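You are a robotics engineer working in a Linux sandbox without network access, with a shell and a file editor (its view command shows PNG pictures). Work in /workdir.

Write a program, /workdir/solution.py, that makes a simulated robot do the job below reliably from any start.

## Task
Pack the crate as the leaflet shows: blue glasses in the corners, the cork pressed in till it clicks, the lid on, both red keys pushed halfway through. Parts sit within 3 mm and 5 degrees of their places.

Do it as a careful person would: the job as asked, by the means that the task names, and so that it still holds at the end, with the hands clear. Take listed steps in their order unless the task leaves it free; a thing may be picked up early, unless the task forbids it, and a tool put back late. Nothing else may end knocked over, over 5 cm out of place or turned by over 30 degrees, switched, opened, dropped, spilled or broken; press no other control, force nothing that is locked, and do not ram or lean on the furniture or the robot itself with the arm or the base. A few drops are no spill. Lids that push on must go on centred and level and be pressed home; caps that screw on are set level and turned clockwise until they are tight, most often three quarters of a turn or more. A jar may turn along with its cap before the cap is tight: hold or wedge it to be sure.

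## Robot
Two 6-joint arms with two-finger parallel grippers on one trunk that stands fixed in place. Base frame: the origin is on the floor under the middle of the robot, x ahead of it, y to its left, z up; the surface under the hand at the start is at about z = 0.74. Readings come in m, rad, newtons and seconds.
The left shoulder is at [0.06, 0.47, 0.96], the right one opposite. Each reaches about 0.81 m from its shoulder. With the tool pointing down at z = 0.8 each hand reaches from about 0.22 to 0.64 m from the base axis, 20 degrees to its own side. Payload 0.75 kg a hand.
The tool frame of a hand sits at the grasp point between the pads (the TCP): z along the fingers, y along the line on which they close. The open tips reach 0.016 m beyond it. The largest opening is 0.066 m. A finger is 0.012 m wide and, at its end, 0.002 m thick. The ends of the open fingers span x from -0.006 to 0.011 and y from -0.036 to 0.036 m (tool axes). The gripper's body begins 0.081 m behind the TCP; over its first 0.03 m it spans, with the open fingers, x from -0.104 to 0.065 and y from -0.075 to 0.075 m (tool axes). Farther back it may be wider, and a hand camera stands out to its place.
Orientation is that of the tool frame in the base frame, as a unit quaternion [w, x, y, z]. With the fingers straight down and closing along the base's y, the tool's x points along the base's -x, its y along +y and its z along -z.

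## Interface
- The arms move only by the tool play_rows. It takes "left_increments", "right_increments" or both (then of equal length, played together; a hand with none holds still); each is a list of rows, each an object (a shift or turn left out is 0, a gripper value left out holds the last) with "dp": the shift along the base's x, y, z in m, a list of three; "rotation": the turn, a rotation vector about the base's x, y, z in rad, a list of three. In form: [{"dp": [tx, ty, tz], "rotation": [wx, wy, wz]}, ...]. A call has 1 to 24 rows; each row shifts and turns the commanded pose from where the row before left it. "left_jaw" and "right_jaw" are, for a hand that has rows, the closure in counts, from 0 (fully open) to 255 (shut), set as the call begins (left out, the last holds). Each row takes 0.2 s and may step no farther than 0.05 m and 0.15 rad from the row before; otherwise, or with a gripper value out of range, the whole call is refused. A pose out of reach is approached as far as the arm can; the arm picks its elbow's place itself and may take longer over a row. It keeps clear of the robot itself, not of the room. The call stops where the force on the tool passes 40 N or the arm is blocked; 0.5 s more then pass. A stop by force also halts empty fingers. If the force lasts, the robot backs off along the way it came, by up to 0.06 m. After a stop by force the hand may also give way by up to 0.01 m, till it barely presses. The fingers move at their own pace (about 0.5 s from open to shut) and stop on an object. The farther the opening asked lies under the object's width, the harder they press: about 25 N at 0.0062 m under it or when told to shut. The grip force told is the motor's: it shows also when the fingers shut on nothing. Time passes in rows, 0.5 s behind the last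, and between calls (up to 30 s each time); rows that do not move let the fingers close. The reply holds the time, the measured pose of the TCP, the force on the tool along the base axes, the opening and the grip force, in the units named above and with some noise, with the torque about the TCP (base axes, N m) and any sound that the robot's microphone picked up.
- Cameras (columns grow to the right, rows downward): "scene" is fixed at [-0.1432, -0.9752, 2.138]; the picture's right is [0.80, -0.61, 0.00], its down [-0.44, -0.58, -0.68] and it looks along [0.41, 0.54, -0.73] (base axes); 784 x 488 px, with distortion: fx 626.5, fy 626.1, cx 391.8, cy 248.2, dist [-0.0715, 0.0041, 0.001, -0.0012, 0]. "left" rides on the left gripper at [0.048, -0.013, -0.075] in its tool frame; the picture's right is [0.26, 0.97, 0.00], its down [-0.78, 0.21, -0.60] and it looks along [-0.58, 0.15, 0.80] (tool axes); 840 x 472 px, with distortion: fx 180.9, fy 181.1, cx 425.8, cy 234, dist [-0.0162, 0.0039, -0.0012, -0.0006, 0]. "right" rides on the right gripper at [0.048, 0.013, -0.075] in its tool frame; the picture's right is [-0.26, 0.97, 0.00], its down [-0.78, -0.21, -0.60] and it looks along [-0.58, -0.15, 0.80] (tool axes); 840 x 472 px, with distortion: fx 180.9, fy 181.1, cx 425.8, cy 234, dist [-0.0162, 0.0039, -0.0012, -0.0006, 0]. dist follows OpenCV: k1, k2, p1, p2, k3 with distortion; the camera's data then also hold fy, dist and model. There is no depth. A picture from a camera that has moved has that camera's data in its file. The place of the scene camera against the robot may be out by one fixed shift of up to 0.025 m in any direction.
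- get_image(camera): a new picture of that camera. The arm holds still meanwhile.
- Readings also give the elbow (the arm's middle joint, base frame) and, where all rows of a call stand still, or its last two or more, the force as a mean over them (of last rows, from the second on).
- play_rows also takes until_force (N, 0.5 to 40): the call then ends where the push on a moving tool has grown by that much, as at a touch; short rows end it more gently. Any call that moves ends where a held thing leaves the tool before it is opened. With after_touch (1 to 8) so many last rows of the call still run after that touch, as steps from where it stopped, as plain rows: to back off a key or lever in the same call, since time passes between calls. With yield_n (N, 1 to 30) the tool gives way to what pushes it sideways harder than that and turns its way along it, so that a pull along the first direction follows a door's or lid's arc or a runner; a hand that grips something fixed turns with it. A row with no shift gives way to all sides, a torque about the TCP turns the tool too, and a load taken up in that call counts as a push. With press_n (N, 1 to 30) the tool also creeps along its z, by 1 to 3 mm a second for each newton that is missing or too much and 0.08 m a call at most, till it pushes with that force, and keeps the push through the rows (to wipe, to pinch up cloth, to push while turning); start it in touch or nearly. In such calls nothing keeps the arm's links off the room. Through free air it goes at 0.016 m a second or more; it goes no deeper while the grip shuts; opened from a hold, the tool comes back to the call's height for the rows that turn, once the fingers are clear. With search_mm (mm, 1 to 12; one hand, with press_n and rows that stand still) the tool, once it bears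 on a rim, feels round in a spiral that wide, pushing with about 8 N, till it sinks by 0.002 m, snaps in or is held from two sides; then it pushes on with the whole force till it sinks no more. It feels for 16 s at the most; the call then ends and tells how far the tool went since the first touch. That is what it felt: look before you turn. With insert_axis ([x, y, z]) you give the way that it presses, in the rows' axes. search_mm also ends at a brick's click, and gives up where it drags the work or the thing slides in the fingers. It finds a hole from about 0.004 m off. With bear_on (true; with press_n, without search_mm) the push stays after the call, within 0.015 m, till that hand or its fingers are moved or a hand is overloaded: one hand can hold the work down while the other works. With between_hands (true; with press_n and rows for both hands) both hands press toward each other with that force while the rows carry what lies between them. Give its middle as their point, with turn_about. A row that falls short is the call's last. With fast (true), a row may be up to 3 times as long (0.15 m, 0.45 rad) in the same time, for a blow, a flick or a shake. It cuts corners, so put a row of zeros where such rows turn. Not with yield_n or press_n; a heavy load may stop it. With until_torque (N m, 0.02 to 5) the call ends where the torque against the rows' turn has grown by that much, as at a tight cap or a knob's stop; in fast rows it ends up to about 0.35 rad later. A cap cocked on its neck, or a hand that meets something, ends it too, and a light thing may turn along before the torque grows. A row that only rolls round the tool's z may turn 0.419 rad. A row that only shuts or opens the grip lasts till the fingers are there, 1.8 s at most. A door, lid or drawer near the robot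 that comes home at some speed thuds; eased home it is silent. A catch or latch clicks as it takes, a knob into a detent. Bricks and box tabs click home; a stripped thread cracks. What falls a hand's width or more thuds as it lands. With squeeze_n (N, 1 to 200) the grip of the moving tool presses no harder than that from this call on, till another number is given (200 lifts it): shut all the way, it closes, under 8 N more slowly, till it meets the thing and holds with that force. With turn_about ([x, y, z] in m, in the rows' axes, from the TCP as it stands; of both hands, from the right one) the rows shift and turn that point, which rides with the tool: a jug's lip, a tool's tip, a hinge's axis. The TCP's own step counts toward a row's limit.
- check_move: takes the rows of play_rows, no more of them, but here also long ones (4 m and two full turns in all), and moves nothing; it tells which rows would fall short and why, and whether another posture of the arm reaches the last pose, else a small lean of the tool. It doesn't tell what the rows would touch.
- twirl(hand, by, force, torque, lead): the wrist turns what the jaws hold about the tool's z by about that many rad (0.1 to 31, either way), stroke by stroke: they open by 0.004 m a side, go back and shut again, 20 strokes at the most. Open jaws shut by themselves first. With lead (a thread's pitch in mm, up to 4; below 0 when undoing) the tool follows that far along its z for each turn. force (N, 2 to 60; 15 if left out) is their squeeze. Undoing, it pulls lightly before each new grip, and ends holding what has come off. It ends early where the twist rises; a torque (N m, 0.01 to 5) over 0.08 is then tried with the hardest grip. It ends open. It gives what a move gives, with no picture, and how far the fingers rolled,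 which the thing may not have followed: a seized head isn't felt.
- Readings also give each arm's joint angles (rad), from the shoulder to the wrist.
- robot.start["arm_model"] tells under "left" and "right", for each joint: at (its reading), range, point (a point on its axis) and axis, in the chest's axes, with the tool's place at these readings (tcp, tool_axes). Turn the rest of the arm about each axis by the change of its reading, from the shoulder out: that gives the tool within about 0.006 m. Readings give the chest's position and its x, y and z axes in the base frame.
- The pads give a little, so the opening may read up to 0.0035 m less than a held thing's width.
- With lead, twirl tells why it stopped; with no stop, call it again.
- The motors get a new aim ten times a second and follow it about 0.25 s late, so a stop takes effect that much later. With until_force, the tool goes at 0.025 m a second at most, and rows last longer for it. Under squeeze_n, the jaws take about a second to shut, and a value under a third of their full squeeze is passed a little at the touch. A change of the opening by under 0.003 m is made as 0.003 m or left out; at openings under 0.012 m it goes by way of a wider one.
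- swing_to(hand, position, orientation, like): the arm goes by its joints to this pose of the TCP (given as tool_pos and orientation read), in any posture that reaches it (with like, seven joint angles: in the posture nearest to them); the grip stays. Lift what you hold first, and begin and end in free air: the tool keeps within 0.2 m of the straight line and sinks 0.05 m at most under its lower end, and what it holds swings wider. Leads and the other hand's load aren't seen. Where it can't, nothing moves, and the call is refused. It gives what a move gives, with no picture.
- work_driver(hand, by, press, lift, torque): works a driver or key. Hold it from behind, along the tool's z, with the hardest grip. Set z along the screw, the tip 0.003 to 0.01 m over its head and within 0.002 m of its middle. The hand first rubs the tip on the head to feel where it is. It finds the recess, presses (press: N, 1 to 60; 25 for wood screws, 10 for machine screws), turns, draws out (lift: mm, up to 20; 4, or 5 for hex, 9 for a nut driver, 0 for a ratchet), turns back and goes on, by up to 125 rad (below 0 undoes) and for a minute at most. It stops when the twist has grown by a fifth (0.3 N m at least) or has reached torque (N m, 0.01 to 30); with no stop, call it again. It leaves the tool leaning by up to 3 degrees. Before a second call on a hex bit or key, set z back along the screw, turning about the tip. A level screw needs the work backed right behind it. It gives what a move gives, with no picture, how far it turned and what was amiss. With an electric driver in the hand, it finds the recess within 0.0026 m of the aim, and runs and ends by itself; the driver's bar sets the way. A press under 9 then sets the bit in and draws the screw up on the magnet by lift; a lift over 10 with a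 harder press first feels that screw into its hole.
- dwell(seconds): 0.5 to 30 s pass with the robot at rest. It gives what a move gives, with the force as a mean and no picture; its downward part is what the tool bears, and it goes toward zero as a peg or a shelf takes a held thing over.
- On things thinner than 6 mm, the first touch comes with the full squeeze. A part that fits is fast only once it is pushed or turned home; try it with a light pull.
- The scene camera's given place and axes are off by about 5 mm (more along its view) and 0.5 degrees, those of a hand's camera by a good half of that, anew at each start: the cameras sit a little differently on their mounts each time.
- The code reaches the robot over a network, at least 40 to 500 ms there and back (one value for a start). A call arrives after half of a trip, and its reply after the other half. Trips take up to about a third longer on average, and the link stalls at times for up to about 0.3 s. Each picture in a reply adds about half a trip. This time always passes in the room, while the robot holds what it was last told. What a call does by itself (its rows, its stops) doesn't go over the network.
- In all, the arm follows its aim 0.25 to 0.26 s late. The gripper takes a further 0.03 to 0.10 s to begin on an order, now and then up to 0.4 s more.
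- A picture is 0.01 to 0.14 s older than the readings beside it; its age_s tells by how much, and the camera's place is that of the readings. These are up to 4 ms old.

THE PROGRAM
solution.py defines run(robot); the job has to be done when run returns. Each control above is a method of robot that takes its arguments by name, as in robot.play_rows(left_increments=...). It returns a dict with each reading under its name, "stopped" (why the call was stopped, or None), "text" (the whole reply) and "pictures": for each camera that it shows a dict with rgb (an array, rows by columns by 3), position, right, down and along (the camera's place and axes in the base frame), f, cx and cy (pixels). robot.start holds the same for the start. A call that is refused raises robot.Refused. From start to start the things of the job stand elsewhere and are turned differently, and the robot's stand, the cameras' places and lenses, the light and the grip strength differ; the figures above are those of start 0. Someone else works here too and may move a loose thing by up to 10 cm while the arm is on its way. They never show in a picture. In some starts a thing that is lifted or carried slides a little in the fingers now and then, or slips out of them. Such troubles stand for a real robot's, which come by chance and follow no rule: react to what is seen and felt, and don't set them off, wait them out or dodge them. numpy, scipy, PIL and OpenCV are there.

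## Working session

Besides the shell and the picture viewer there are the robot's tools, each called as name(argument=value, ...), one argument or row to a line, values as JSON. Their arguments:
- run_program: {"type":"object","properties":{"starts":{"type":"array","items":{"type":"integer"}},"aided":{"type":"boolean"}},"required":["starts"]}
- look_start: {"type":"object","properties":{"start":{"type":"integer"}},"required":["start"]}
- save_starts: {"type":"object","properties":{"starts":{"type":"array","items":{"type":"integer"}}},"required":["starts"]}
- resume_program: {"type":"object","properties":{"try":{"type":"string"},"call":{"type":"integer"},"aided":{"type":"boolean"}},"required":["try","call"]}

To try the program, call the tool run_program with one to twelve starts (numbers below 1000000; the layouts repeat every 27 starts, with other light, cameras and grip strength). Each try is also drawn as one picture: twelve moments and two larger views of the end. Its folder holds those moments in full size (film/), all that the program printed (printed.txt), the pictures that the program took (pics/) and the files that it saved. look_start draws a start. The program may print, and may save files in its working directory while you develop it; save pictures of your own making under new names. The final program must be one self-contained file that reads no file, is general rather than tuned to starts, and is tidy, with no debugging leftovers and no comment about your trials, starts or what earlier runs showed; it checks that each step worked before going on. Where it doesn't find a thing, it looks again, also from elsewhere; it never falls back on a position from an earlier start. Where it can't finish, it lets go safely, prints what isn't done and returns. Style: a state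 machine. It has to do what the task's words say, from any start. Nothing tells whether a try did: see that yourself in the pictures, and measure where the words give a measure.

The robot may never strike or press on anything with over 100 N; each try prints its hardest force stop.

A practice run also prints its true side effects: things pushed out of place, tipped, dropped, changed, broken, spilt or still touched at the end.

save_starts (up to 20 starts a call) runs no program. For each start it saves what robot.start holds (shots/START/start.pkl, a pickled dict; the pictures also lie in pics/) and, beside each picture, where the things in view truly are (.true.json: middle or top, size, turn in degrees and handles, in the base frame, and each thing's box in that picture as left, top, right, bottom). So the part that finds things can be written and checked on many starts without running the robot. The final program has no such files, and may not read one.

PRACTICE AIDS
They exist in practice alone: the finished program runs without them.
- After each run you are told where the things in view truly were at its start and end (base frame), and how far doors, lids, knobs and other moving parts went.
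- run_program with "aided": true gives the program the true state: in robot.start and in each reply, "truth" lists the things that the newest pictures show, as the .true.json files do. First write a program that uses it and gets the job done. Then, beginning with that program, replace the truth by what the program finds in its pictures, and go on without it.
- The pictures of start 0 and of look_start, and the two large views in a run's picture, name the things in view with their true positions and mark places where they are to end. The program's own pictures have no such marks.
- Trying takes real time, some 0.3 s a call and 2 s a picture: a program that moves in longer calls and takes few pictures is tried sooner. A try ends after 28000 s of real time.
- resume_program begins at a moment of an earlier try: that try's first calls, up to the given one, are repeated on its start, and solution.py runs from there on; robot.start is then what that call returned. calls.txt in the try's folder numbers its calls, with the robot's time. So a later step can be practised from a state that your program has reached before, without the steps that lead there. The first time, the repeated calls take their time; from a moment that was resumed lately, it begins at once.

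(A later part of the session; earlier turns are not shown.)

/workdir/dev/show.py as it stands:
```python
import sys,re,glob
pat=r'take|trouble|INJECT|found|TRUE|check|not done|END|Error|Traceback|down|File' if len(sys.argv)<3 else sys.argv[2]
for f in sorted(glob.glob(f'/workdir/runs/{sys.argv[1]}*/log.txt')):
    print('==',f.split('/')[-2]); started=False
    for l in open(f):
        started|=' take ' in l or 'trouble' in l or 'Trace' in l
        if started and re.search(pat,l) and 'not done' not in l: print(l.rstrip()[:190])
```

run_program(
  starts=[248,251,311,312,313,314,315,316,317,318,319],
)

```text
start 248: the program ran to its end; ended at 530 s after 276 calls; force stops 0; side effects: none; picture: runs/030_start248/film.png
truly, at the start (base frame, m): plywood crate middle [0.491, 0.024, 0.798], turned -87.0 degrees; crate lid middle [0.702, -0.256, 0.757], turned -89.0 degrees; card divider middle [0.528, 0.31, 0.769], turned -90.0 degrees; card divider middle [0.562, 0.31, 0.769], turned -90.0 degrees; card divider middle [0.596, 0.31, 0.769], turned -90.0 degrees; card divider middle [0.63, 0.31, 0.769], turned -90.0 degrees; green flask middle [0.449, 0.356, 0.777], turned 20.0 degrees; red lid key middle [0.372, 0.189, 0.748], turned 104.0 degrees; red lid key middle [0.63, 0.138, 0.748], turned 77.0 degrees; blue cordial glass middle [0.53, -0.153, 0.779], turned 94.0 degrees; blue cordial glass middle [0.535, -0.219, 0.779], turned 94.0 degrees; blue cordial glass middle [0.54, -0.285, 0.779], turned 94.0 degrees; blue cordial glass middle [0.545, -0.351, 0.779], turned 94.0 degrees; orange cordial glass middle [0.465, -0.158, 0.779], turned 94.0 degrees; orange cordial glass middle [0.469, -0.224, 0.779], turned 94.0 degrees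; orange cordial glass middle [0.474, -0.29, 0.779], turned 94.0 degrees
truly, at the end (base frame, m): plywood crate middle [0.315, -0.003, 0.798], turned -89.0 degrees; crate lid middle [0.702, -0.256, 0.757], turned -89.0 degrees; card divider middle [0.343, -0.003, 0.769], turned -89.0 degrees; card divider middle [0.288, -0.004, 0.769], turned -89.0 degrees; card divider middle [0.315, 0.024, 0.769], turned -179.0 degrees; card divider middle [0.316, -0.031, 0.769], turned 1.0 degrees; green flask middle [0.442, 0.357, 0.777], turned 20.0 degrees; red lid key middle [0.372, 0.189, 0.748], turned 104.0 degrees; red lid key middle [0.63, 0.138, 0.748], turned 77.0 degrees; blue cordial glass middle [0.53, -0.153, 0.779], turned 94.0 degrees; blue cordial glass middle [0.535, -0.219, 0.779], turned 94.0 degrees; blue cordial glass middle [0.54, -0.285, 0.779], turned 94.0 degrees; blue cordial glass middle [0.545, -0.351, 0.779], turned 94.0 degrees; orange cordial glass middle [0.465, -0.158, 0.779], turned 94.0 degrees; orange cordial glass middle [0.469, -0.224, 0.779], turned 94.0 degrees; orange cordial glass middle [0.474, -0.29, 0.779], turned 94.0 degrees

start 251: the program ran to its end; ended at 736 s after 360 calls; force stops 0; side effects: none; picture: runs/030_start251/film.png
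truly, at the start (base frame, m): plywood crate middle [0.464, 0.066, 0.798], turned -92.0 degrees; crate lid middle [0.714, -0.23, 0.757], turned -79.0 degrees; card divider middle [0.532, 0.298, 0.769], turned -92.0 degrees; card divider middle [0.566, 0.297, 0.769], turned -92.0 degrees; card divider middle [0.6, 0.296, 0.769], turned -92.0 degrees; card divider middle [0.634, 0.295, 0.769], turned -92.0 degrees; green flask middle [0.423, 0.391, 0.773], turned 162.0 degrees; red lid key middle [0.361, 0.302, 0.748], turned 149.0 degrees; red lid key middle [0.392, 0.212, 0.748], turned 141.0 degrees; blue cordial glass middle [0.537, -0.132, 0.779], turned 84.0 degrees; blue cordial glass middle [0.531, -0.197, 0.779], turned 84.0 degrees; blue cordial glass middle [0.524, -0.263, 0.779], turned 84.0 degrees; blue cordial glass middle [0.517, -0.328, 0.779], turned 84.0 degrees; orange cordial glass middle [0.472, -0.125, 0.779], turned 84.0 degrees; orange cordial glass middle [0.465, -0.191, 0.779], turned 84.0 degrees; orange cordial glass middle [0.458, -0.256, 0.779], turned 84.0 degrees
truly, at the end (base frame, m): plywood crate middle [0.317, 0.003, 0.798], turned -89.0 degrees; crate lid middle [0.714, -0.23, 0.757], turned -79.0 degrees; card divider middle [0.344, 0.003, 0.769], turned -89.0 degrees; card divider middle [0.289, 0.002, 0.769], turned -89.0 degrees; card divider middle [0.316, -0.025, 0.769], turned 1.0 degrees; card divider middle [0.579, 0.317, 0.764], turned -91.0 degrees; green flask middle [0.388, 0.409, 0.773], turned 173.0 degrees; red lid key middle [0.361, 0.302, 0.748], turned 149.0 degrees; red lid key middle [0.392, 0.212, 0.748], turned 141.0 degrees; blue cordial glass middle [0.537, -0.132, 0.779], turned 84.0 degrees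; blue cordial glass middle [0.531, -0.197, 0.779], turned 84.0 degrees; blue cordial glass middle [0.524, -0.263, 0.779], turned 84.0 degrees; blue cordial glass middle [0.517, -0.328, 0.779], turned 84.0 degrees; orange cordial glass middle [0.472, -0.125, 0.779], turned 84.0 degrees; orange cordial glass middle [0.465, -0.191, 0.779], turned 84.0 degrees; orange cordial glass middle [0.458, -0.256, 0.779], turned 84.0 degrees

start 311: the program ran to its end; ended at 1310 s after 666 calls; force stops 0; side effects: none; picture: runs/030_start311/film.png
truly, at the start (base frame, m): plywood crate middle [0.477, 0.065, 0.798], turned -90.0 degrees; crate lid middle [0.714, -0.23, 0.757], turned -95.0 degrees; card divider middle [0.527, 0.303, 0.769], turned -90.0 degrees; card divider middle [0.561, 0.303, 0.769], turned -90.0 degrees; card divider middle [0.595, 0.303, 0.769], turned -90.0 degrees; card divider middle [0.629, 0.303, 0.769], turned -90.0 degrees; green flask middle [0.416, 0.465, 0.769], turned 172.0 degrees; red lid key middle [0.655, 0.064, 0.748], turned -90.0 degrees; red lid key middle [0.439, 0.236, 0.756], turned -132.0 degrees; blue cordial glass middle [0.528, -0.126, 0.779], turned 95.0 degrees; blue cordial glass middle [0.534, -0.192, 0.779], turned 95.0 degrees; blue cordial glass middle [0.54, -0.258, 0.779], turned 95.0 degrees; blue cordial glass middle [0.547, -0.323, 0.779], turned 95.0 degrees; orange cordial glass middle [0.463, -0.132, 0.779], turned 95.0 degrees; orange cordial glass middle [0.469, -0.198, 0.779], turned 95.0 degrees; orange cordial glass middle [0.475, -0.264, 0.779], turned 95.0 degrees
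truly, at the end (base frame, m): plywood crate middle [0.315, 0.003, 0.798], turned -89.0 degrees; crate lid middle [0.315, 0.002, 0.839], turned -89.0 degrees; red lid key middle [0.313, 0.096, 0.838], turned 91.0 degrees; red lid key middle [0.318, -0.093, 0.838], turned -89.0 degrees; striped cloth middle [0.477, -0.515, 0.761], its own corners [[0.583, -0.501, 0.753], [0.55, -0.593, 0.741], [0.472, -0.566, 0.788], [0.414, -0.419, 0.741]], 25% lying open; teal t-shirt middle [0.503, 0.589, 0.772], its own corners (two of the hem, then the upper outer ends) [[0.424, 0.585, 0.741], [0.496, 0.593, 0.741], [0.552, 0.491, 0.741], [0.448, 0.666, 0.741]], the middle of its top edge [0.587, 0.566, 0.745], 20% lying open; divider stand middle [0.534, 0.303, 0.751], turned -90.0 degrees; glass tray middle [0.505, -0.228, 0.746], turned -85.0 degrees

start 312: the program ran to its end; ended at 1330 s after 756 calls; force stops 0; side effects: none; picture: runs/030_start312/film.png
truly, at the start (base frame, m): plywood crate middle [0.471, 0.059, 0.798], turned -84.0 degrees; crate lid middle [0.706, -0.258, 0.757], turned -82.0 degrees; card divider middle [0.528, 0.31, 0.769], turned -90.0 degrees; card divider middle [0.562, 0.31, 0.769], turned -90.0 degrees; card divider middle [0.596, 0.31, 0.769], turned -90.0 degrees; card divider middle [0.63, 0.31, 0.769], turned -90.0 degrees; green flask middle [0.333, 0.376, 0.769], turned 167.0 degrees; red lid key middle [0.318, 0.282, 0.748], turned 20.0 degrees; red lid key middle [0.627, 0.123, 0.748], turned 32.0 degrees; blue cordial glass middle [0.538, -0.149, 0.779], turned 90.0 degrees; blue cordial glass middle [0.539, -0.215, 0.779], turned 90.0 degrees; blue cordial glass middle [0.539, -0.281, 0.779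], turned 90.0 degrees; blue cordial glass middle [0.539, -0.347, 0.779], turned 90.0 degrees; orange cordial glass middle [0.472, -0.149, 0.779], turned 90.0 degrees; orange cordial glass middle [0.473, -0.215, 0.779], turned 90.0 degrees; orange cordial glass middle [0.473, -0.281, 0.779], turned 90.0 degrees
truly, at the end (base frame, m):

start 313: the program ran to its end; ended at 1292 s after 704 calls; force stops 0; side effects: none; picture: runs/030_start313/film.png
truly, at the start (base frame, m): plywood crate middle [0.491, 0.115, 0.798], turned -90.0 degrees; crate lid middle [0.72, -0.183, 0.757], turned -92.0 degrees; card divider middle [0.534, 0.362, 0.769], turned -84.0 degrees; card divider middle [0.568, 0.366, 0.769], turned -84.0 degrees; card divider middle [0.602, 0.369, 0.769], turned -84.0 degrees; card divider middle [0.636, 0.372, 0.769], turned -84.0 degrees; green flask middle [0.419, 0.474, 0.773], turned -51.0 degrees; red lid key middle [0.327, 0.254, 0.748], turned -68.0 degrees; red lid key middle [0.635, 0.081, 0.748], turned -125.0 degrees; blue cordial glass middle [0.538, -0.081, 0.779], turned 90.0 degrees; blue cordial glass middle [0.538, -0.147, 0.779], turned 90.0 degrees; blue cordial glass middle [0.538, -0.213, 0.779], turned 90.0 degrees; blue cordial glass middle [0.538, -0.279, 0.779], turned 90.0 degrees; orange cordial glass middle [0.472, -0.081, 0.779], turned 90.0 degrees; orange cordial glass middle [0.472, -0.147, 0.779], turned 90.0 degrees; orange cordial glass middle [0.472, -0.213, 0.779], turned 90.0 degrees
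truly, at the end (base frame, m): plywood crate middle [0.308, 0.0, 0.798], turned -89.0 degrees; crate lid middle [0.308, 0.0, 0.839], turned -89.0 degrees; red lid key middle [0.31, -0.095, 0.838], turned -89.0 degrees; red lid key middle [0.306, 0.094, 0.838], turned -89.0 degrees; striped cloth middle [0.477, -0.465, 0.761], its own corners [[0.583, -0.451, 0.753], [0.55, -0.543, 0.741], [0.472, -0.516, 0.788], [0.414, -0.369, 0.741]], 25% lying open; divider stand middle [0.542, 0.363, 0.751], turned -84.0 degrees; teal t-shirt middle [0.503, 0.639, 0.772], its own corners (two of the hem, then the upper outer ends) [[0.424, 0.635, 0.741], [0.496, 0.643, 0.741], [0.552, 0.541, 0.741], [0.448, 0.716, 0.741]], the middle of its top edge [0.587, 0.616, 0.745], 20% lying open; glass tray middle [0.505, -0.18, 0.746], turned -90.0 degrees

start 314: the program ran to its end; ended at 1454 s after 670 calls; force stops 0; side effects: none; picture: runs/030_start314/film.png
truly, at the start (base frame, m): plywood crate middle [0.463, 0.062, 0.798], turned -100.0 degrees; crate lid middle [0.728, -0.251, 0.757], turned -105.0 degrees; card divider middle [0.528, 0.31, 0.769], turned -90.0 degrees; card divider middle [0.562, 0.31, 0.769], turned -90.0 degrees; card divider middle [0.596, 0.31, 0.769], turned -90.0 degrees; card divider middle [0.63, 0.31, 0.769], turned -90.0 degrees; green flask middle [0.274, 0.323, 0.769], turned 144.0 degrees; red lid key middle [0.389, 0.255, 0.748], turned -172.0 degrees; red lid key middle [0.607, 0.175, 0.746], turned 151.0 degrees; blue cordial glass middle [0.543, -0.148, 0.779], turned 87.0 degrees; blue cordial glass middle [0.54, -0.214, 0.779], turned 87.0 degrees; blue cordial glass middle [0.537, -0.28, 0.779],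 turned 87.0 degrees; blue cordial glass middle [0.533, -0.346, 0.779], turned 87.0 degrees; orange cordial glass middle [0.477, -0.145, 0.779], turned 87.0 degrees; orange cordial glass middle [0.474, -0.211, 0.779], turned 87.0 degrees; orange cordial glass middle [0.471, -0.277, 0.779], turned 87.0 degrees
truly, at the end (base frame, m): plywood crate middle [0.322, -0.001, 0.798], turned -90.0 degrees; crate lid middle [0.321, 0.0, 0.839], turned -90.0 degrees; card divider middle [0.322, -0.029, 0.769], turned 0.0 degrees; red lid key middle [0.322, -0.096, 0.838], turned -90.0 degrees; red lid key middle [0.321, 0.094, 0.838], turned 90.0 degrees; blue cordial glass middle [0.376, -0.056, 0.783], turned -92.0 degrees; striped cloth middle [0.477, -0.515, 0.761], its own corners [[0.583, -0.501, 0.753], [0.55, -0.593, 0.741], [0.472, -0.566, 0.788], [0.414, -0.419, 0.741]], 25% lying open; teal t-shirt middle [0.503, 0.589, 0.772], its own corners (two of the hem, then the upper outer ends) [[0.424, 0.585, 0.741], [0.496, 0.593, 0.741], [0.552, 0.491, 0.741], [0.448, 0.666, 0.741]], the middle of its top edge [0.587, 0.566, 0.745], 20% lying open; divider stand middle [0.539, 0.31, 0.751], turned -90.0 degrees; glass tray middle [0.505, -0.245, 0.746], turned -93.0 degrees

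start 315: the program ran to its end; ended at 1121 s after 664 calls; force stops 0; side effects: none; picture: runs/030_start315/film.png
truly, at the start (base frame, m): plywood crate middle [0.507, 0.058, 0.798], turned -81.0 degrees; crate lid middle [0.733, -0.258, 0.757], turned -89.0 degrees; card divider middle [0.528, 0.31, 0.769], turned -90.0 degrees; card divider middle [0.562, 0.31, 0.769], turned -90.0 degrees; card divider middle [0.596, 0.31, 0.769], turned -90.0 degrees; card divider middle [0.63, 0.31, 0.769], turned -90.0 degrees; green flask middle [0.305, 0.407, 0.769], turned -87.0 degrees; red lid key middle [0.378, 0.133, 0.748], turned 96.0 degrees; red lid key middle [0.412, 0.219, 0.752], turned 23.0 degrees; blue cordial glass middle [0.545, -0.114, 0.779], turned 88.0 degrees; blue cordial glass middle [0.543, -0.18, 0.779], turned 88.0 degrees; blue cordial glass middle [0.541, -0.246, 0.779], turned 88.0 degrees; blue cordial glass middle [0.538, -0.312, 0.779], turned 88.0 degrees; orange cordial glass middle [0.479, -0.112, 0.779], turned 88.0 degrees; orange cordial glass middle [0.477, -0.178, 0.779], turned 88.0 degrees; orange cordial glass middle [0.475, -0.244, 0.779], turned 88.0 degrees
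truly, at the end (base frame, m): plywood crate middle [0.319, 0.006, 0.798], turned -90.0 degrees; crate lid middle [0.318, 0.007, 0.839], turned -90.0 degrees; card divider middle [0.319, -0.021, 0.769], turned 0.0 degrees; red lid key middle [0.318, 0.1, 0.838], turned 90.0 degrees; red lid key middle [0.32, -0.089, 0.838], turned 91.0 degrees; blue cordial glass middle [0.373, -0.049, 0.783], turned -92.0 degrees; striped cloth middle [0.477, -0.515, 0.761], its own corners [[0.583, -0.501, 0.753], [0.55, -0.593, 0.741], [0.472, -0.566, 0.788], [0.414, -0.419, 0.741]], 25% lying open; teal t-shirt middle [0.503, 0.589, 0.772], its own corners (two of the hem, then the upper outer ends) [[0.424, 0.585, 0.741], [0.496, 0.593, 0.741], [0.552, 0.491, 0.741], [0.448, 0.666, 0.741]], the middle of its top edge [0.587, 0.566, 0.745], 20% lying open; divider stand middle [0.538, 0.31, 0.751], turned -90.0 degrees; glass tray middle [0.509, -0.212, 0.746], turned -92.0 degrees

start 316: the program ran to its end; ended at 1259 s after 683 calls; force stops 0; side effects: none; picture: runs/030_start316/film.png
truly, at the start (base frame, m): plywood crate middle [0.498, 0.07, 0.798], turned -86.0 degrees; crate lid middle [0.712, -0.219, 0.757], turned -92.0 degrees; card divider middle [0.528, 0.306, 0.769], turned -88.0 degrees; card divider middle [0.562, 0.308, 0.769], turned -88.0 degrees; card divider middle [0.596, 0.309, 0.769], turned -88.0 degrees; card divider middle [0.63, 0.31, 0.769], turned -88.0 degrees; green flask middle [0.475, 0.33, 0.777], turned 121.0 degrees; red lid key middle [0.388, 0.229, 0.748], turned -103.0 degrees; red lid key middle [0.356, -0.07, 0.748], turned 115.0 degrees; blue cordial glass middle [0.54, -0.128, 0.779], turned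 92.0 degrees; blue cordial glass middle [0.543, -0.194, 0.779], turned 92.0 degrees; blue cordial glass middle [0.545, -0.26, 0.779], turned 92.0 degrees; blue cordial glass middle [0.548, -0.326, 0.779], turned 92.0 degrees; orange cordial glass middle [0.474, -0.131, 0.779], turned 92.0 degrees; orange cordial glass middle [0.477, -0.197, 0.779], turned 92.0 degrees; orange cordial glass middle [0.48, -0.263, 0.779], turned 92.0 degrees
truly, at the end (base frame, m): plywood crate middle [0.316, 0.007, 0.798], turned -89.0 degrees; crate lid middle [0.317, 0.006, 0.839], turned -89.0 degrees; red lid key middle [0.315, 0.101, 0.838], turned 91.0 degrees; red lid key middle [0.318, -0.087, 0.838], turned -89.0 degrees; striped cloth middle [0.477, -0.515, 0.761], its own corners [[0.583, -0.501, 0.753], [0.55, -0.593, 0.741], [0.472, -0.566, 0.788], [0.414, -0.419, 0.741]], 25% lying open; teal t-shirt middle [0.503, 0.589, 0.772], its own corners (two of the hem, then the upper outer ends) [[0.424, 0.585, 0.741], [0.496, 0.593, 0.741], [0.552, 0.491, 0.741], [0.448, 0.666, 0.741]], the middle of its top edge [0.587, 0.567, 0.745], 20% lying open; divider stand middle [0.541, 0.307, 0.751], turned -88.0 degrees; glass tray middle [0.511, -0.229, 0.746], turned -88.0 degrees

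start 317: the program ran to its end; ended at 1181 s after 606 calls; force stops 0; side effects: none; picture: runs/030_start317/film.png
truly, at the start (base frame, m): plywood crate middle [0.463, -0.007, 0.798], turned -89.0 degrees; crate lid middle [0.723, -0.287, 0.757], turned -96.0 degrees; card divider middle [0.528, 0.26, 0.769], turned -90.0 degrees; card divider middle [0.562, 0.26, 0.769], turned -90.0 degrees; card divider middle [0.596, 0.26, 0.769], turned -90.0 degrees; card divider middle [0.63, 0.26, 0.769], turned -90.0 degrees; green flask middle [0.486, 0.362, 0.777], turned 79.0 degrees; red lid key middle [0.449, 0.137, 0.752], turned -145.0 degrees; red lid key middle [0.623, -0.092, 0.748], turned -118.0 degrees; blue cordial glass middle [0.557, -0.183, 0.779], turned 87.0 degrees; blue cordial glass middle [0.554, -0.249, 0.779], turned 87.0 degrees; blue cordial glass middle [0.551, -0.315, 0.779], turned 87.0 degrees; blue cordial glass middle [0.548, -0.381, 0.779], turned 87.0 degrees; orange cordial glass middle [0.491, -0.18, 0.779], turned 87.0 degrees; orange cordial glass middle [0.488, -0.246, 0.779], turned 87.0 degrees; orange cordial glass middle [0.485, -0.312, 0.779], turned 87.0 degrees
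truly, at the end (base frame, m): plywood crate middle [0.317, -0.004, 0.798], turned -90.0 degrees; crate lid middle [0.317, -0.004, 0.839], turned -90.0 degrees; card divider middle [0.345, -0.004, 0.769], turned -90.0 degrees; card divider middle [0.317, -0.031, 0.769], turned 0.0 degrees; card divider middle [0.317, 0.023, 0.769], turned 0.0 degrees; red lid key middle [0.317, -0.099, 0.838], turned -90.0 degrees; red lid key middle [0.317, 0.092, 0.838], turned -90.0 degrees; blue cordial glass middle [0.373, 0.052, 0.783], turned 162.0 degrees; blue cordial glass middle [0.372, -0.06, 0.783], turned -93.0 degrees; orange cordial glass middle [0.373, -0.004, 0.783], turned 32.0 degrees; teal t-shirt middle [0.503, 0.539, 0.772], its own corners (two of the hem, then the upper outer ends) [[0.424, 0.535, 0.741], [0.496, 0.543, 0.741], [0.552, 0.441, 0.741], [0.448, 0.616, 0.741]], the middle of its top edge [0.587, 0.516, 0.745], 20% lying open; striped cloth middle [0.477, -0.565, 0.761], its own corners [[0.583, -0.551, 0.753], [0.55, -0.643, 0.741], [0.472, -0.616, 0.788], [0.414, -0.469, 0.741]], 25% lying open; glass tray middle [0.519, -0.28, 0.746], turned -93.0 degrees; divider stand middle [0.535, 0.26, 0.751], turned -90.0 degrees

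start 318: the program ran to its end; ended at 1185 s after 626 calls; force stops 0; side effects: none; picture: runs/030_start318/film.png
truly, at the start (base frame, m): plywood crate middle [0.487, 0.057, 0.798], turned -94.0 degrees; crate lid middle [0.726, -0.225, 0.757], turned -98.0 degrees; card divider middle [0.528, 0.31, 0.769], turned -90.0 degrees; card divider middle [0.562, 0.31, 0.769], turned -90.0 degrees; card divider middle [0.596, 0.31, 0.769], turned -90.0 degrees; card divider middle [0.63, 0.31, 0.769], turned -90.0 degrees; green flask middle [0.372, 0.429, 0.769], turned -110.0 degrees; red lid key middle [0.351, 0.177, 0.748], turned 68.0 degrees; red lid key middle [0.404, 0.225, 0.748], turned -112.0 degrees; blue cordial glass middle [0.536, -0.15, 0.779], turned 92.0 degrees; blue cordial glass middle [0.539, -0.216, 0.779], turned 92.0 degrees; blue cordial glass middle [0.541, -0.282, 0.779], turned 92.0 degrees; blue cordial glass middle [0.544, -0.347, 0.779], turned 92.0 degrees; orange cordial glass middle [0.47, -0.152, 0.779], turned 92.0 degrees; orange cordial glass middle [0.473, -0.218, 0.779], turned 92.0 degrees; orange cordial glass middle [0.475, -0.284, 0.779], turned 92.0 degrees
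truly, at the end (base frame, m): plywood crate middle [0.314, -0.001, 0.798], turned -90.0 degrees; crate lid middle [0.314, -0.001, 0.839], turned -90.0 degrees; card divider middle [0.314, -0.028, 0.769], turned 0.0 degrees; red lid key middle [0.315, -0.096, 0.838], turned 90.0 degrees; red lid key middle [0.314, 0.092, 0.838], turned 90.0 degrees; blue cordial glass middle [0.37, 0.055, 0.783], turned 168.0 degrees; blue cordial glass middle [0.259, 0.054, 0.783], turned -103.0 degrees; blue cordial glass middle [0.369, -0.056, 0.783], turned -87.0 degrees; striped cloth middle [0.477, -0.515, 0.761], its own corners [[0.583, -0.501, 0.753], [0.55, -0.593, 0.741], [0.472, -0.566, 0.788], [0.414, -0.419, 0.741]], 25% lying open; teal t-shirt middle [0.503, 0.589, 0.772], its own corners (two of the hem, then the upper outer ends) [[0.424, 0.585, 0.741], [0.496, 0.593, 0.741], [0.552, 0.491, 0.741], [0.448, 0.666, 0.741]], the middle of its top edge [0.587, 0.566, 0.745], 20% lying open; divider stand middle [0.539, 0.31, 0.751], turned -90.0 degrees; glass tray middle [0.507, -0.25, 0.746], turned -88.0 degrees

start 319: the program ran to its end; ended at 1296 s after 676 calls; force stops 0; side effects: none; picture: runs/030_start319/film.png
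truly, at the start (base frame, m): plywood crate middle [0.461, 0.035, 0.798], turned -88.0 degrees; crate lid middle [0.719, -0.227, 0.757], turned -102.0 degrees; card divider middle [0.511, 0.314, 0.769], turned -93.0 degrees; card divider middle [0.545, 0.313, 0.769], turned -93.0 degrees; card divider middle [0.579, 0.311, 0.769], turned -93.0 degrees; card divider middle [0.613, 0.31, 0.769], turned -93.0 degrees; green flask middle [0.433, 0.411, 0.777], turned 107.0 degrees; red lid key middle [0.639, 0.092, 0.748], turned 104.0 degrees; red lid key middle [0.392, 0.226, 0.752], turned 14.0 degrees; blue cordial glass middle [0.544, -0.153, 0.779], turned 82.0 degrees; blue cordial glass middle [0.535, -0.218, 0.779], turned 82.0 degrees; blue cordial glass middle [0.526, -0.284, 0.779], turned 82.0 degrees; blue cordial glass middle [0.517, -0.349, 0.779], turned 82.0 degrees; orange cordial glass middle [0.479, -0.144, 0.779], turned 82.0 degrees; orange cordial glass middle [0.47, -0.209, 0.779], turned 82.0 degrees; orange cordial glass middle [0.461, -0.275, 0.779], turned 82.0 degrees
truly, at the end (base frame, m): plywood crate middle [0.315, 0.005, 0.798], turned -90.0 degrees; crate lid middle [0.314, 0.004, 0.839], turned -89.0 degrees; red lid key middle [0.314, 0.099, 0.838], turned -89.0 degrees; red lid key middle [0.315, -0.09, 0.838], turned -90.0 degrees; striped cloth middle [0.477, -0.515, 0.761], its own corners [[0.583, -0.501, 0.753], [0.55, -0.593, 0.741], [0.472, -0.566, 0.788], [0.414, -0.419, 0.741]], 25% lying open; teal t-shirt middle [0.503, 0.589, 0.772], its own corners (two of the hem, then the upper outer ends) [[0.424, 0.585, 0.741], [0.496, 0.593, 0.741], [0.552, 0.491, 0.741], [0.448, 0.666, 0.741]], the middle of its top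 edge [0.587, 0.566, 0.745], 20% lying open; divider stand middle [0.519, 0.314, 0.751], turned -93.0 degrees; glass tray middle [0.498, -0.247, 0.746], turned -98.0 degrees
```

```bash
cd /workdir; python dev/show.py 030 'trouble|END|Error|Traceback|not done|INJECT' | cut -c1-170; python dev/audit.py 030 | tail -12
```

```text
== 030_start248
 156  46  304 INJECT drop divider with its slots down [573.5 313.5 808.7]
 158  46  307 trouble: injected slip
 276  73  530 END cpu 59.348050355 MB 321
== 030_start251
 195  56  372 INJECT drop divider with its slots down [616.6 293.2 807.4]
 197  56  376 trouble: injected slip
 222  61  428 trouble: the divider with its slots down is out of reach
 242  69  462 trouble: the divider with its slots down is out of reach
 262  77  509 trouble: the divider with its slots down is out of reach
 299  88  594 trouble: the divider with its slots down is out of reach
 318  96  629 trouble: the divider with its slots down is out of reach
 338 104  676 trouble: the divider with its slots down is out of reach
 359 112  725 trouble: the divider with its slots down is out of reach
 360 112  736 END cpu 100.243511784 MB 319
== 030_start311
 666 166 1310 END cpu 98.4029991 MB 317
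== 030_start312
 227  66  415 trouble: the flask is not where it was
 583 142 1010 trouble: the left arm was stopped: stopped in row 7 (left hand): the held thing left the tool; the commanded pose is now the measured one
 665 167 1169 trouble: no key is in sight
 756 191 1330 END cpu 131.490729234 MB 319
== 030_start313
 704 173 1292 END cpu 98.47373139 MB 318
== 030_start314
 670 166 1454 END cpu 128.202474206 MB 315
== 030_start315
 664 163 1121 END cpu 95.241143458 MB 319
== 030_start316
  18   8   37 trouble: the crate has been moved
 560 137 1053 trouble: the right arm was stopped: stopped in row 4 (right hand): the held thing left the tool; the commanded pose is now the measured one
 683 177 1259 END cpu 98.534622078 MB 325
== 030_start317
 606 160 1181 END cpu 91.13032874 MB 315
== 030_start318
 626 158 1185 END cpu 90.457365087 MB 320
== 030_start319
 676 168 1296 END cpu 96.912202575 MB 315
```

```bash
cd /workdir; sed -n '/ 5[6-9][0-9] /,$p' runs/030_start312/log.txt | cut -c1-190 | tail -52; echo; sed -n '/INJECT/,$p' runs/030_start251/log.txt | cut -c1-190 | head -20;  echo; sed -n '/INJECT/,$p' runs/030_start248/log.txt | cut -c1-190 | grep -E 'take|trouble|check ' 
```

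```text
 607 152 1062   track key 0.7 0.69 tint 0.9 107 [-1.6 -0.9 -1.4 -1.9 0.8 -0.8]
 607 152 1062 take key left 9.5 [626.0 123.5 745.5] lean 30 stretch 0.576 to [330.0 260.0 748.0]
 611 153 1087   track key 0.77 0.61 tint 1.0 48 [0.9 1.2 1.2 -0.2 -0.3 1.2]
 613 154 1089   track key 0.73 0.56 tint 0.85 138 [-0.3 0.4 1.6 -0.3 0.3 -0.5]
 616 154 1094   shut [-0.4 -0.2 0.7 0.1 -0.5 0.2] opening 52.8 [-1.7 1.1 1.7]
 627 154 1116   down [-0.3 0.1 -1.2 -0.3 0.6 0.2] 52.8 [0.0 -0.2 7.8]
 630 155 1119   track key 0.79 0.72 tint 0.58 83 [0.8 -0.3 0.3 0.3 0.1 -0.2]
 630 155 1119 take key left 3.3 [330.8 259.7 748.3] lean 10 stretch 0.401 to [316.7 -93.9 836.5]
 634 156 1128   track key 0.81 0.73 tint 1.0 45 [-0.6 0.4 -0.4 0.9 -0.2 0.0]
 636 157 1130   track key 0.8 0.64 tint 1.0 123 [0.1 -0.3 0.4 1.1 -0.4 -0.1]
 640 157 1136   shut [-0.4 1.2 0.6 0.2 0.2 0.4] opening 10.8 [-2.1 1.5 2.0]
 646 157 1153   watcher True [205.4 -199.1 887.8] [0.6 -0.2 -0.8]
 648 159 1153   compare 75/79 74/176 74/8 72/168 [0.1 -0.2 0.6 0.0 -1.3 1.0] [1.3 0.1 1.3 0.2 0.4 -0.3] [1.7 1.0 -0.9 0.7 0.5 -0.1]
 651 161 1155   compare 70/79 72/226 75/29 72/147 [0.1 0.0 0.2 0.0 0.4 -0.1] [0.3 -0.3 1.1 0.3 0.3 -0.1] [-0.0 0.8 -0.3 0.6 0.6 0.1]
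 655 161 1160   brink [0.6 0.3 -0.0 -0.8 0.7 0.2] [1.1 -1.2 7.1]
 658 163 1162   compare 69/46 68/235 67/22 72/142 [-0.2 0.1 0.1 -0.7 -0.5 0.2] [-0.0 -0.2 1.5 0.6 0.2 0.1] [0.6 1.0 -0.2 0.9 0.4 0.2]
 658 163 1162   probe [0.1 -0.3 0.0 -0.8 1.6 -0.4] [-3.8 7.6 3.3]
 661 165 1165   compare 75/68 69/226 73/21 69/123 [0.1 0.0 -0.1 0.4 0.0 -0.3] [0.5 -1.0 1.0 0.4 0.4 0.1] [0.6 0.5 -0.6 0.6 0.6 0.4]
 661 165 1165   pushed [-1.0 -0.3 0.1 0.0 -0.6 0.0] [-3.4 6.1 2.0]
 661 165 1165   seated [-1.0 -0.3 0.1 0.0 -0.6 0.0] [-3.4 6.1 2.0] 10.8
 665 167 1169   compare 74/70 73/224 60/30 71/136 [0.3 -0.1 -0.3 0.4 -0.3 0.0] [0.7 -0.3 0.7 0.3 0.6 0.1] [2.3 1.0 -1.0 0.7 0.5 0.2]
 665 167 1169   check0 key True [-1.3 -0.6 -0.5 0.0 -0.9 -0.1]
 665 167 1169   check key True [-1.3 -0.6 -0.5 0.0 -0.9 -0.1]
 665 167 1169 trouble: no key is in sight
 690 175 1215   track crate 0.65 tint 0.94 641 [-1.0 -0.8 0.4 -0.4 0.5 -0.2]
 690 175 1215   track rack 0.74 tint 1.0 1285 [0.1 -0.4 3.2 0.4 0.9 0.1]
 690 175 1215 found key 0.73 0.96 [299.1 314.4 745.3] 90 False
 690 175 1215 take key left 9.8 [299.1 314.4 745.3] lean 20 stretch 0.339 to [330.0 260.0 749.6]
 694 176 1230   track key 0.84 0.62 tint 0.99 43 [0.3 -0.3 -0.3 -0.9 0.4 -0.3]
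 694 176 1230 take key left 9.8 [299.4 314.2 745.0] lean 20 stretch 0.337 to [330.0 260.0 749.6]
 697 177 1237   track key 0.83 0.66 tint 0.99 43 [0.3 -0.1 0.1 0.6 0.3 0.3]
 699 178 1240   track key 0.82 0.61 tint 0.99 117 [-0.6 0.1 0.4 0.6 0.8 -0.2]
 703 178 1246   shut [-1.3 -0.5 0.1 0.1 0.0 0.1] opening 52.8 [-0.6 0.5 3.2]
 713 178 1265   down [-0.4 0.0 0.5 -0.6 -0.2 -0.2] 52.8 [-3.5 0.5 1.9]
 716 179 1269   track key 0.76 0.67 tint 1.0 94 [2.2 3.4 -2.3 -0.0 0.1 0.3]
 716 179 1269 take key left 2.0 [332.2 263.4 747.3] lean 10 stretch 0.4 to [316.6 95.3 836.7]
 722 180 1280   track key 0.8 0.75 tint 1.0 44 [1.0 0.5 0.1 1.1 -0.4 -0.2]
 724 181 1282   track key 0.8 0.62 tint 1.0 123 [0.1 -0.0 0.4 0.7 -0.6 -0.1]
 729 181 1289   shut [-0.6 -0.0 0.3 -0.2 0.2 -0.1] opening 10.8 [0.2 -0.1 4.9]
 733 181 1302   watcher True [510.1 -35.5 891.5] [0.1 0.6 -0.8]
 735 183 1302   compare 71/78 73/179 84/5 74/209 [-0.1 -0.1 0.3 -1.1 0.8 -0.2] [0.1 -0.1 0.1 0.6 -0.3 0.0] [-0.3 0.6 -1.1 0.2 0.4 -0.1]
 738 185 1304   compare 75/78 70/208 77/22 75/191 [0.1 0.1 -0.0 -0.2 -0.3 -0.0] [0.0 -0.2 0.6 0.4 0.2 0.0] [-0.6 1.4 -1.2 0.4 0.4 0.1]
 744 185 1312   brink [0.7 -0.5 -0.8 -0.8 0.3 0.3] [0.8 -0.4 9.1]
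 747 187 1314   compare 75/61 65/220 83/16 73/180 [-0.3 -0.1 -0.2 -0.0 1.3 -0.1] [0.4 -0.3 0.7 0.2 0.0 0.0] [-0.2 0.9 -0.3 0.4 0.3 -0.2]
 747 187 1314   probe [-0.0 -2.4 0.2 0.1 0.2 -0.2] [3.6 -5.3 -0.8]
 750 189 1316   compare 72/65 60/254 72/14 74/176 [0.2 0.1 0.1 0.0 -0.4 -0.2] [-0.3 -0.1 0.7 0.1 0.4 -0.3] [-0.7 1.3 -0.7 0.2 0.6 -0.3]
 750 189 1316   pushed [-0.4 -0.5 0.1 -0.2 -0.2 0.5] [2.7 -5.5 0.2]
 750 189 1316   seated [-0.4 -0.5 0.1 -0.2 -0.2 0.5] [2.7 -5.5 0.2] 10.8
 754 191 1320   compare 72/60 70/251 72/25 76/190 [-0.3 0.1 0.4 0.1 -0.3 0.7] [-0.1 -0.2 0.4 0.1 -0.2 0.2] [-1.2 2.3 -1.0 0.0 0.0 0.1]
 754 191 1320   check0 key True [0.5 -0.4 -0.2 -0.0 -0.1 0.5]
 754 191 1320   check key True [0.5 -0.4 -0.2 -0.0 -0.1 0.5]
 756 191 1330 END cpu 131.490729234 MB 319

 195  56  372 INJECT drop divider with its slots down [616.6 293.2 807.4]
 197  56  376 trouble: injected slip
 205  58  391   track rack 0.61 tint 0.99 763 [5.1 -0.5 -0.8 -0.3 -0.2 0.2]
 205  58  391 found divider with its slots down 0.71 1.0 [616.5 290.7 765.9] 40 False
 205  58  391 take rack left 4.3 [553.1 292.3 751.2] lean 0 stretch 0.51 to [532.5 299.8 739.9]
 208  59  406   track rack 0.78 tint 0.89 455 [-0.7 0.3 0.3 0.4 0.1 0.0]
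 210  60  409   track rack 0.75 tint 0.85 1022 [0.1 0.2 0.1 -0.1 0.0 0.1]
 215  60  416   shut [0.6 -0.8 -0.2 -0.5 -0.6 -0.1] opening 15.9 [-3.2 1.3 1.7]
 222  61  428   track rack 0.79 tint 0.93 409 [-0.1 -0.7 0.5 0.4 0.1 -0.0]
 222  61  428 trouble: the divider with its slots down is out of reach
 242  69  462   track crate 0.74 tint 0.99 1458 [0.6 -0.4 -0.2 -0.2 0.2 0.3]
 242  69  462   track rack 0.77 tint 0.97 1291 [0.9 0.3 -1.9 0.0 -0.8 0.1]
 242  69  462   track lid 0.77 tint 0.99 499 [-0.4 0.5 0.3 0.1 0.0 0.1]
 242  69  462   track blue glass 0.66 0.5 tint 0.88 291 [-0.6 0.7 1.3 0.1 0.0 -0.0]
 242  69  462   track blue glass 0.61 0.42 tint 0.94 278 [-0.7 0.3 -0.1 -0.3 0.5 -0.0]
 242  69  462   track blue glass 0.62 0.47 tint 0.93 253 [-0.3 0.8 -0.0 0.4 0.1 0.0]
 242  69  462   track blue glass 0.6 0.41 tint 0.94 217 [-0.6 0.2 -0.3 -0.3 0.4 -0.0]
 242  69  462   track orange glass 0.57 0.44 tint 0.88 381 [-0.4 0.1 0.6 -0.4 -0.0 -0.0]
 242  69  462   track orange glass 0.56 0.47 tint 0.96 264 [0.4 0.2 0.0 0.0 -0.5 0.0]
 242  69  462   track orange glass 0.59 0.48 tint 0.98 314 [-0.2 1.0 0.8 0.2 -0.6 0.0]

 158  46  307 trouble: injected slip
 166  48  322 take divider with its slots down left 8.3 [628.6 309.9 769.2] lean 30 stretch 0.57 to [319.3 -28.9 747.5]
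 202  58  387   check divider with its slots down True [0.5 -0.5 -0.1 -0.0 0.0 -0.2]
 202  58  387 take divider with its slots down left 1.6 [569.0 311.7 765.9] lean 1 stretch 0.523 to [420.0 14.8 911.1]
 225  61  432 take divider with its slots down right 9.6 [371.0 0.1 927.4] lean 52 stretch 0.439 to [319.9 26.1 747.5]
 235  63  456 take divider with its slots down right 9.7 [370.3 1.2 924.8] lean 52 stretch 0.437 to [319.9 26.1 747.5]
 272  73  517   check divider with its slots down True [-0.0 -0.3 -0.2 0.0 0.2 -0.1]
```

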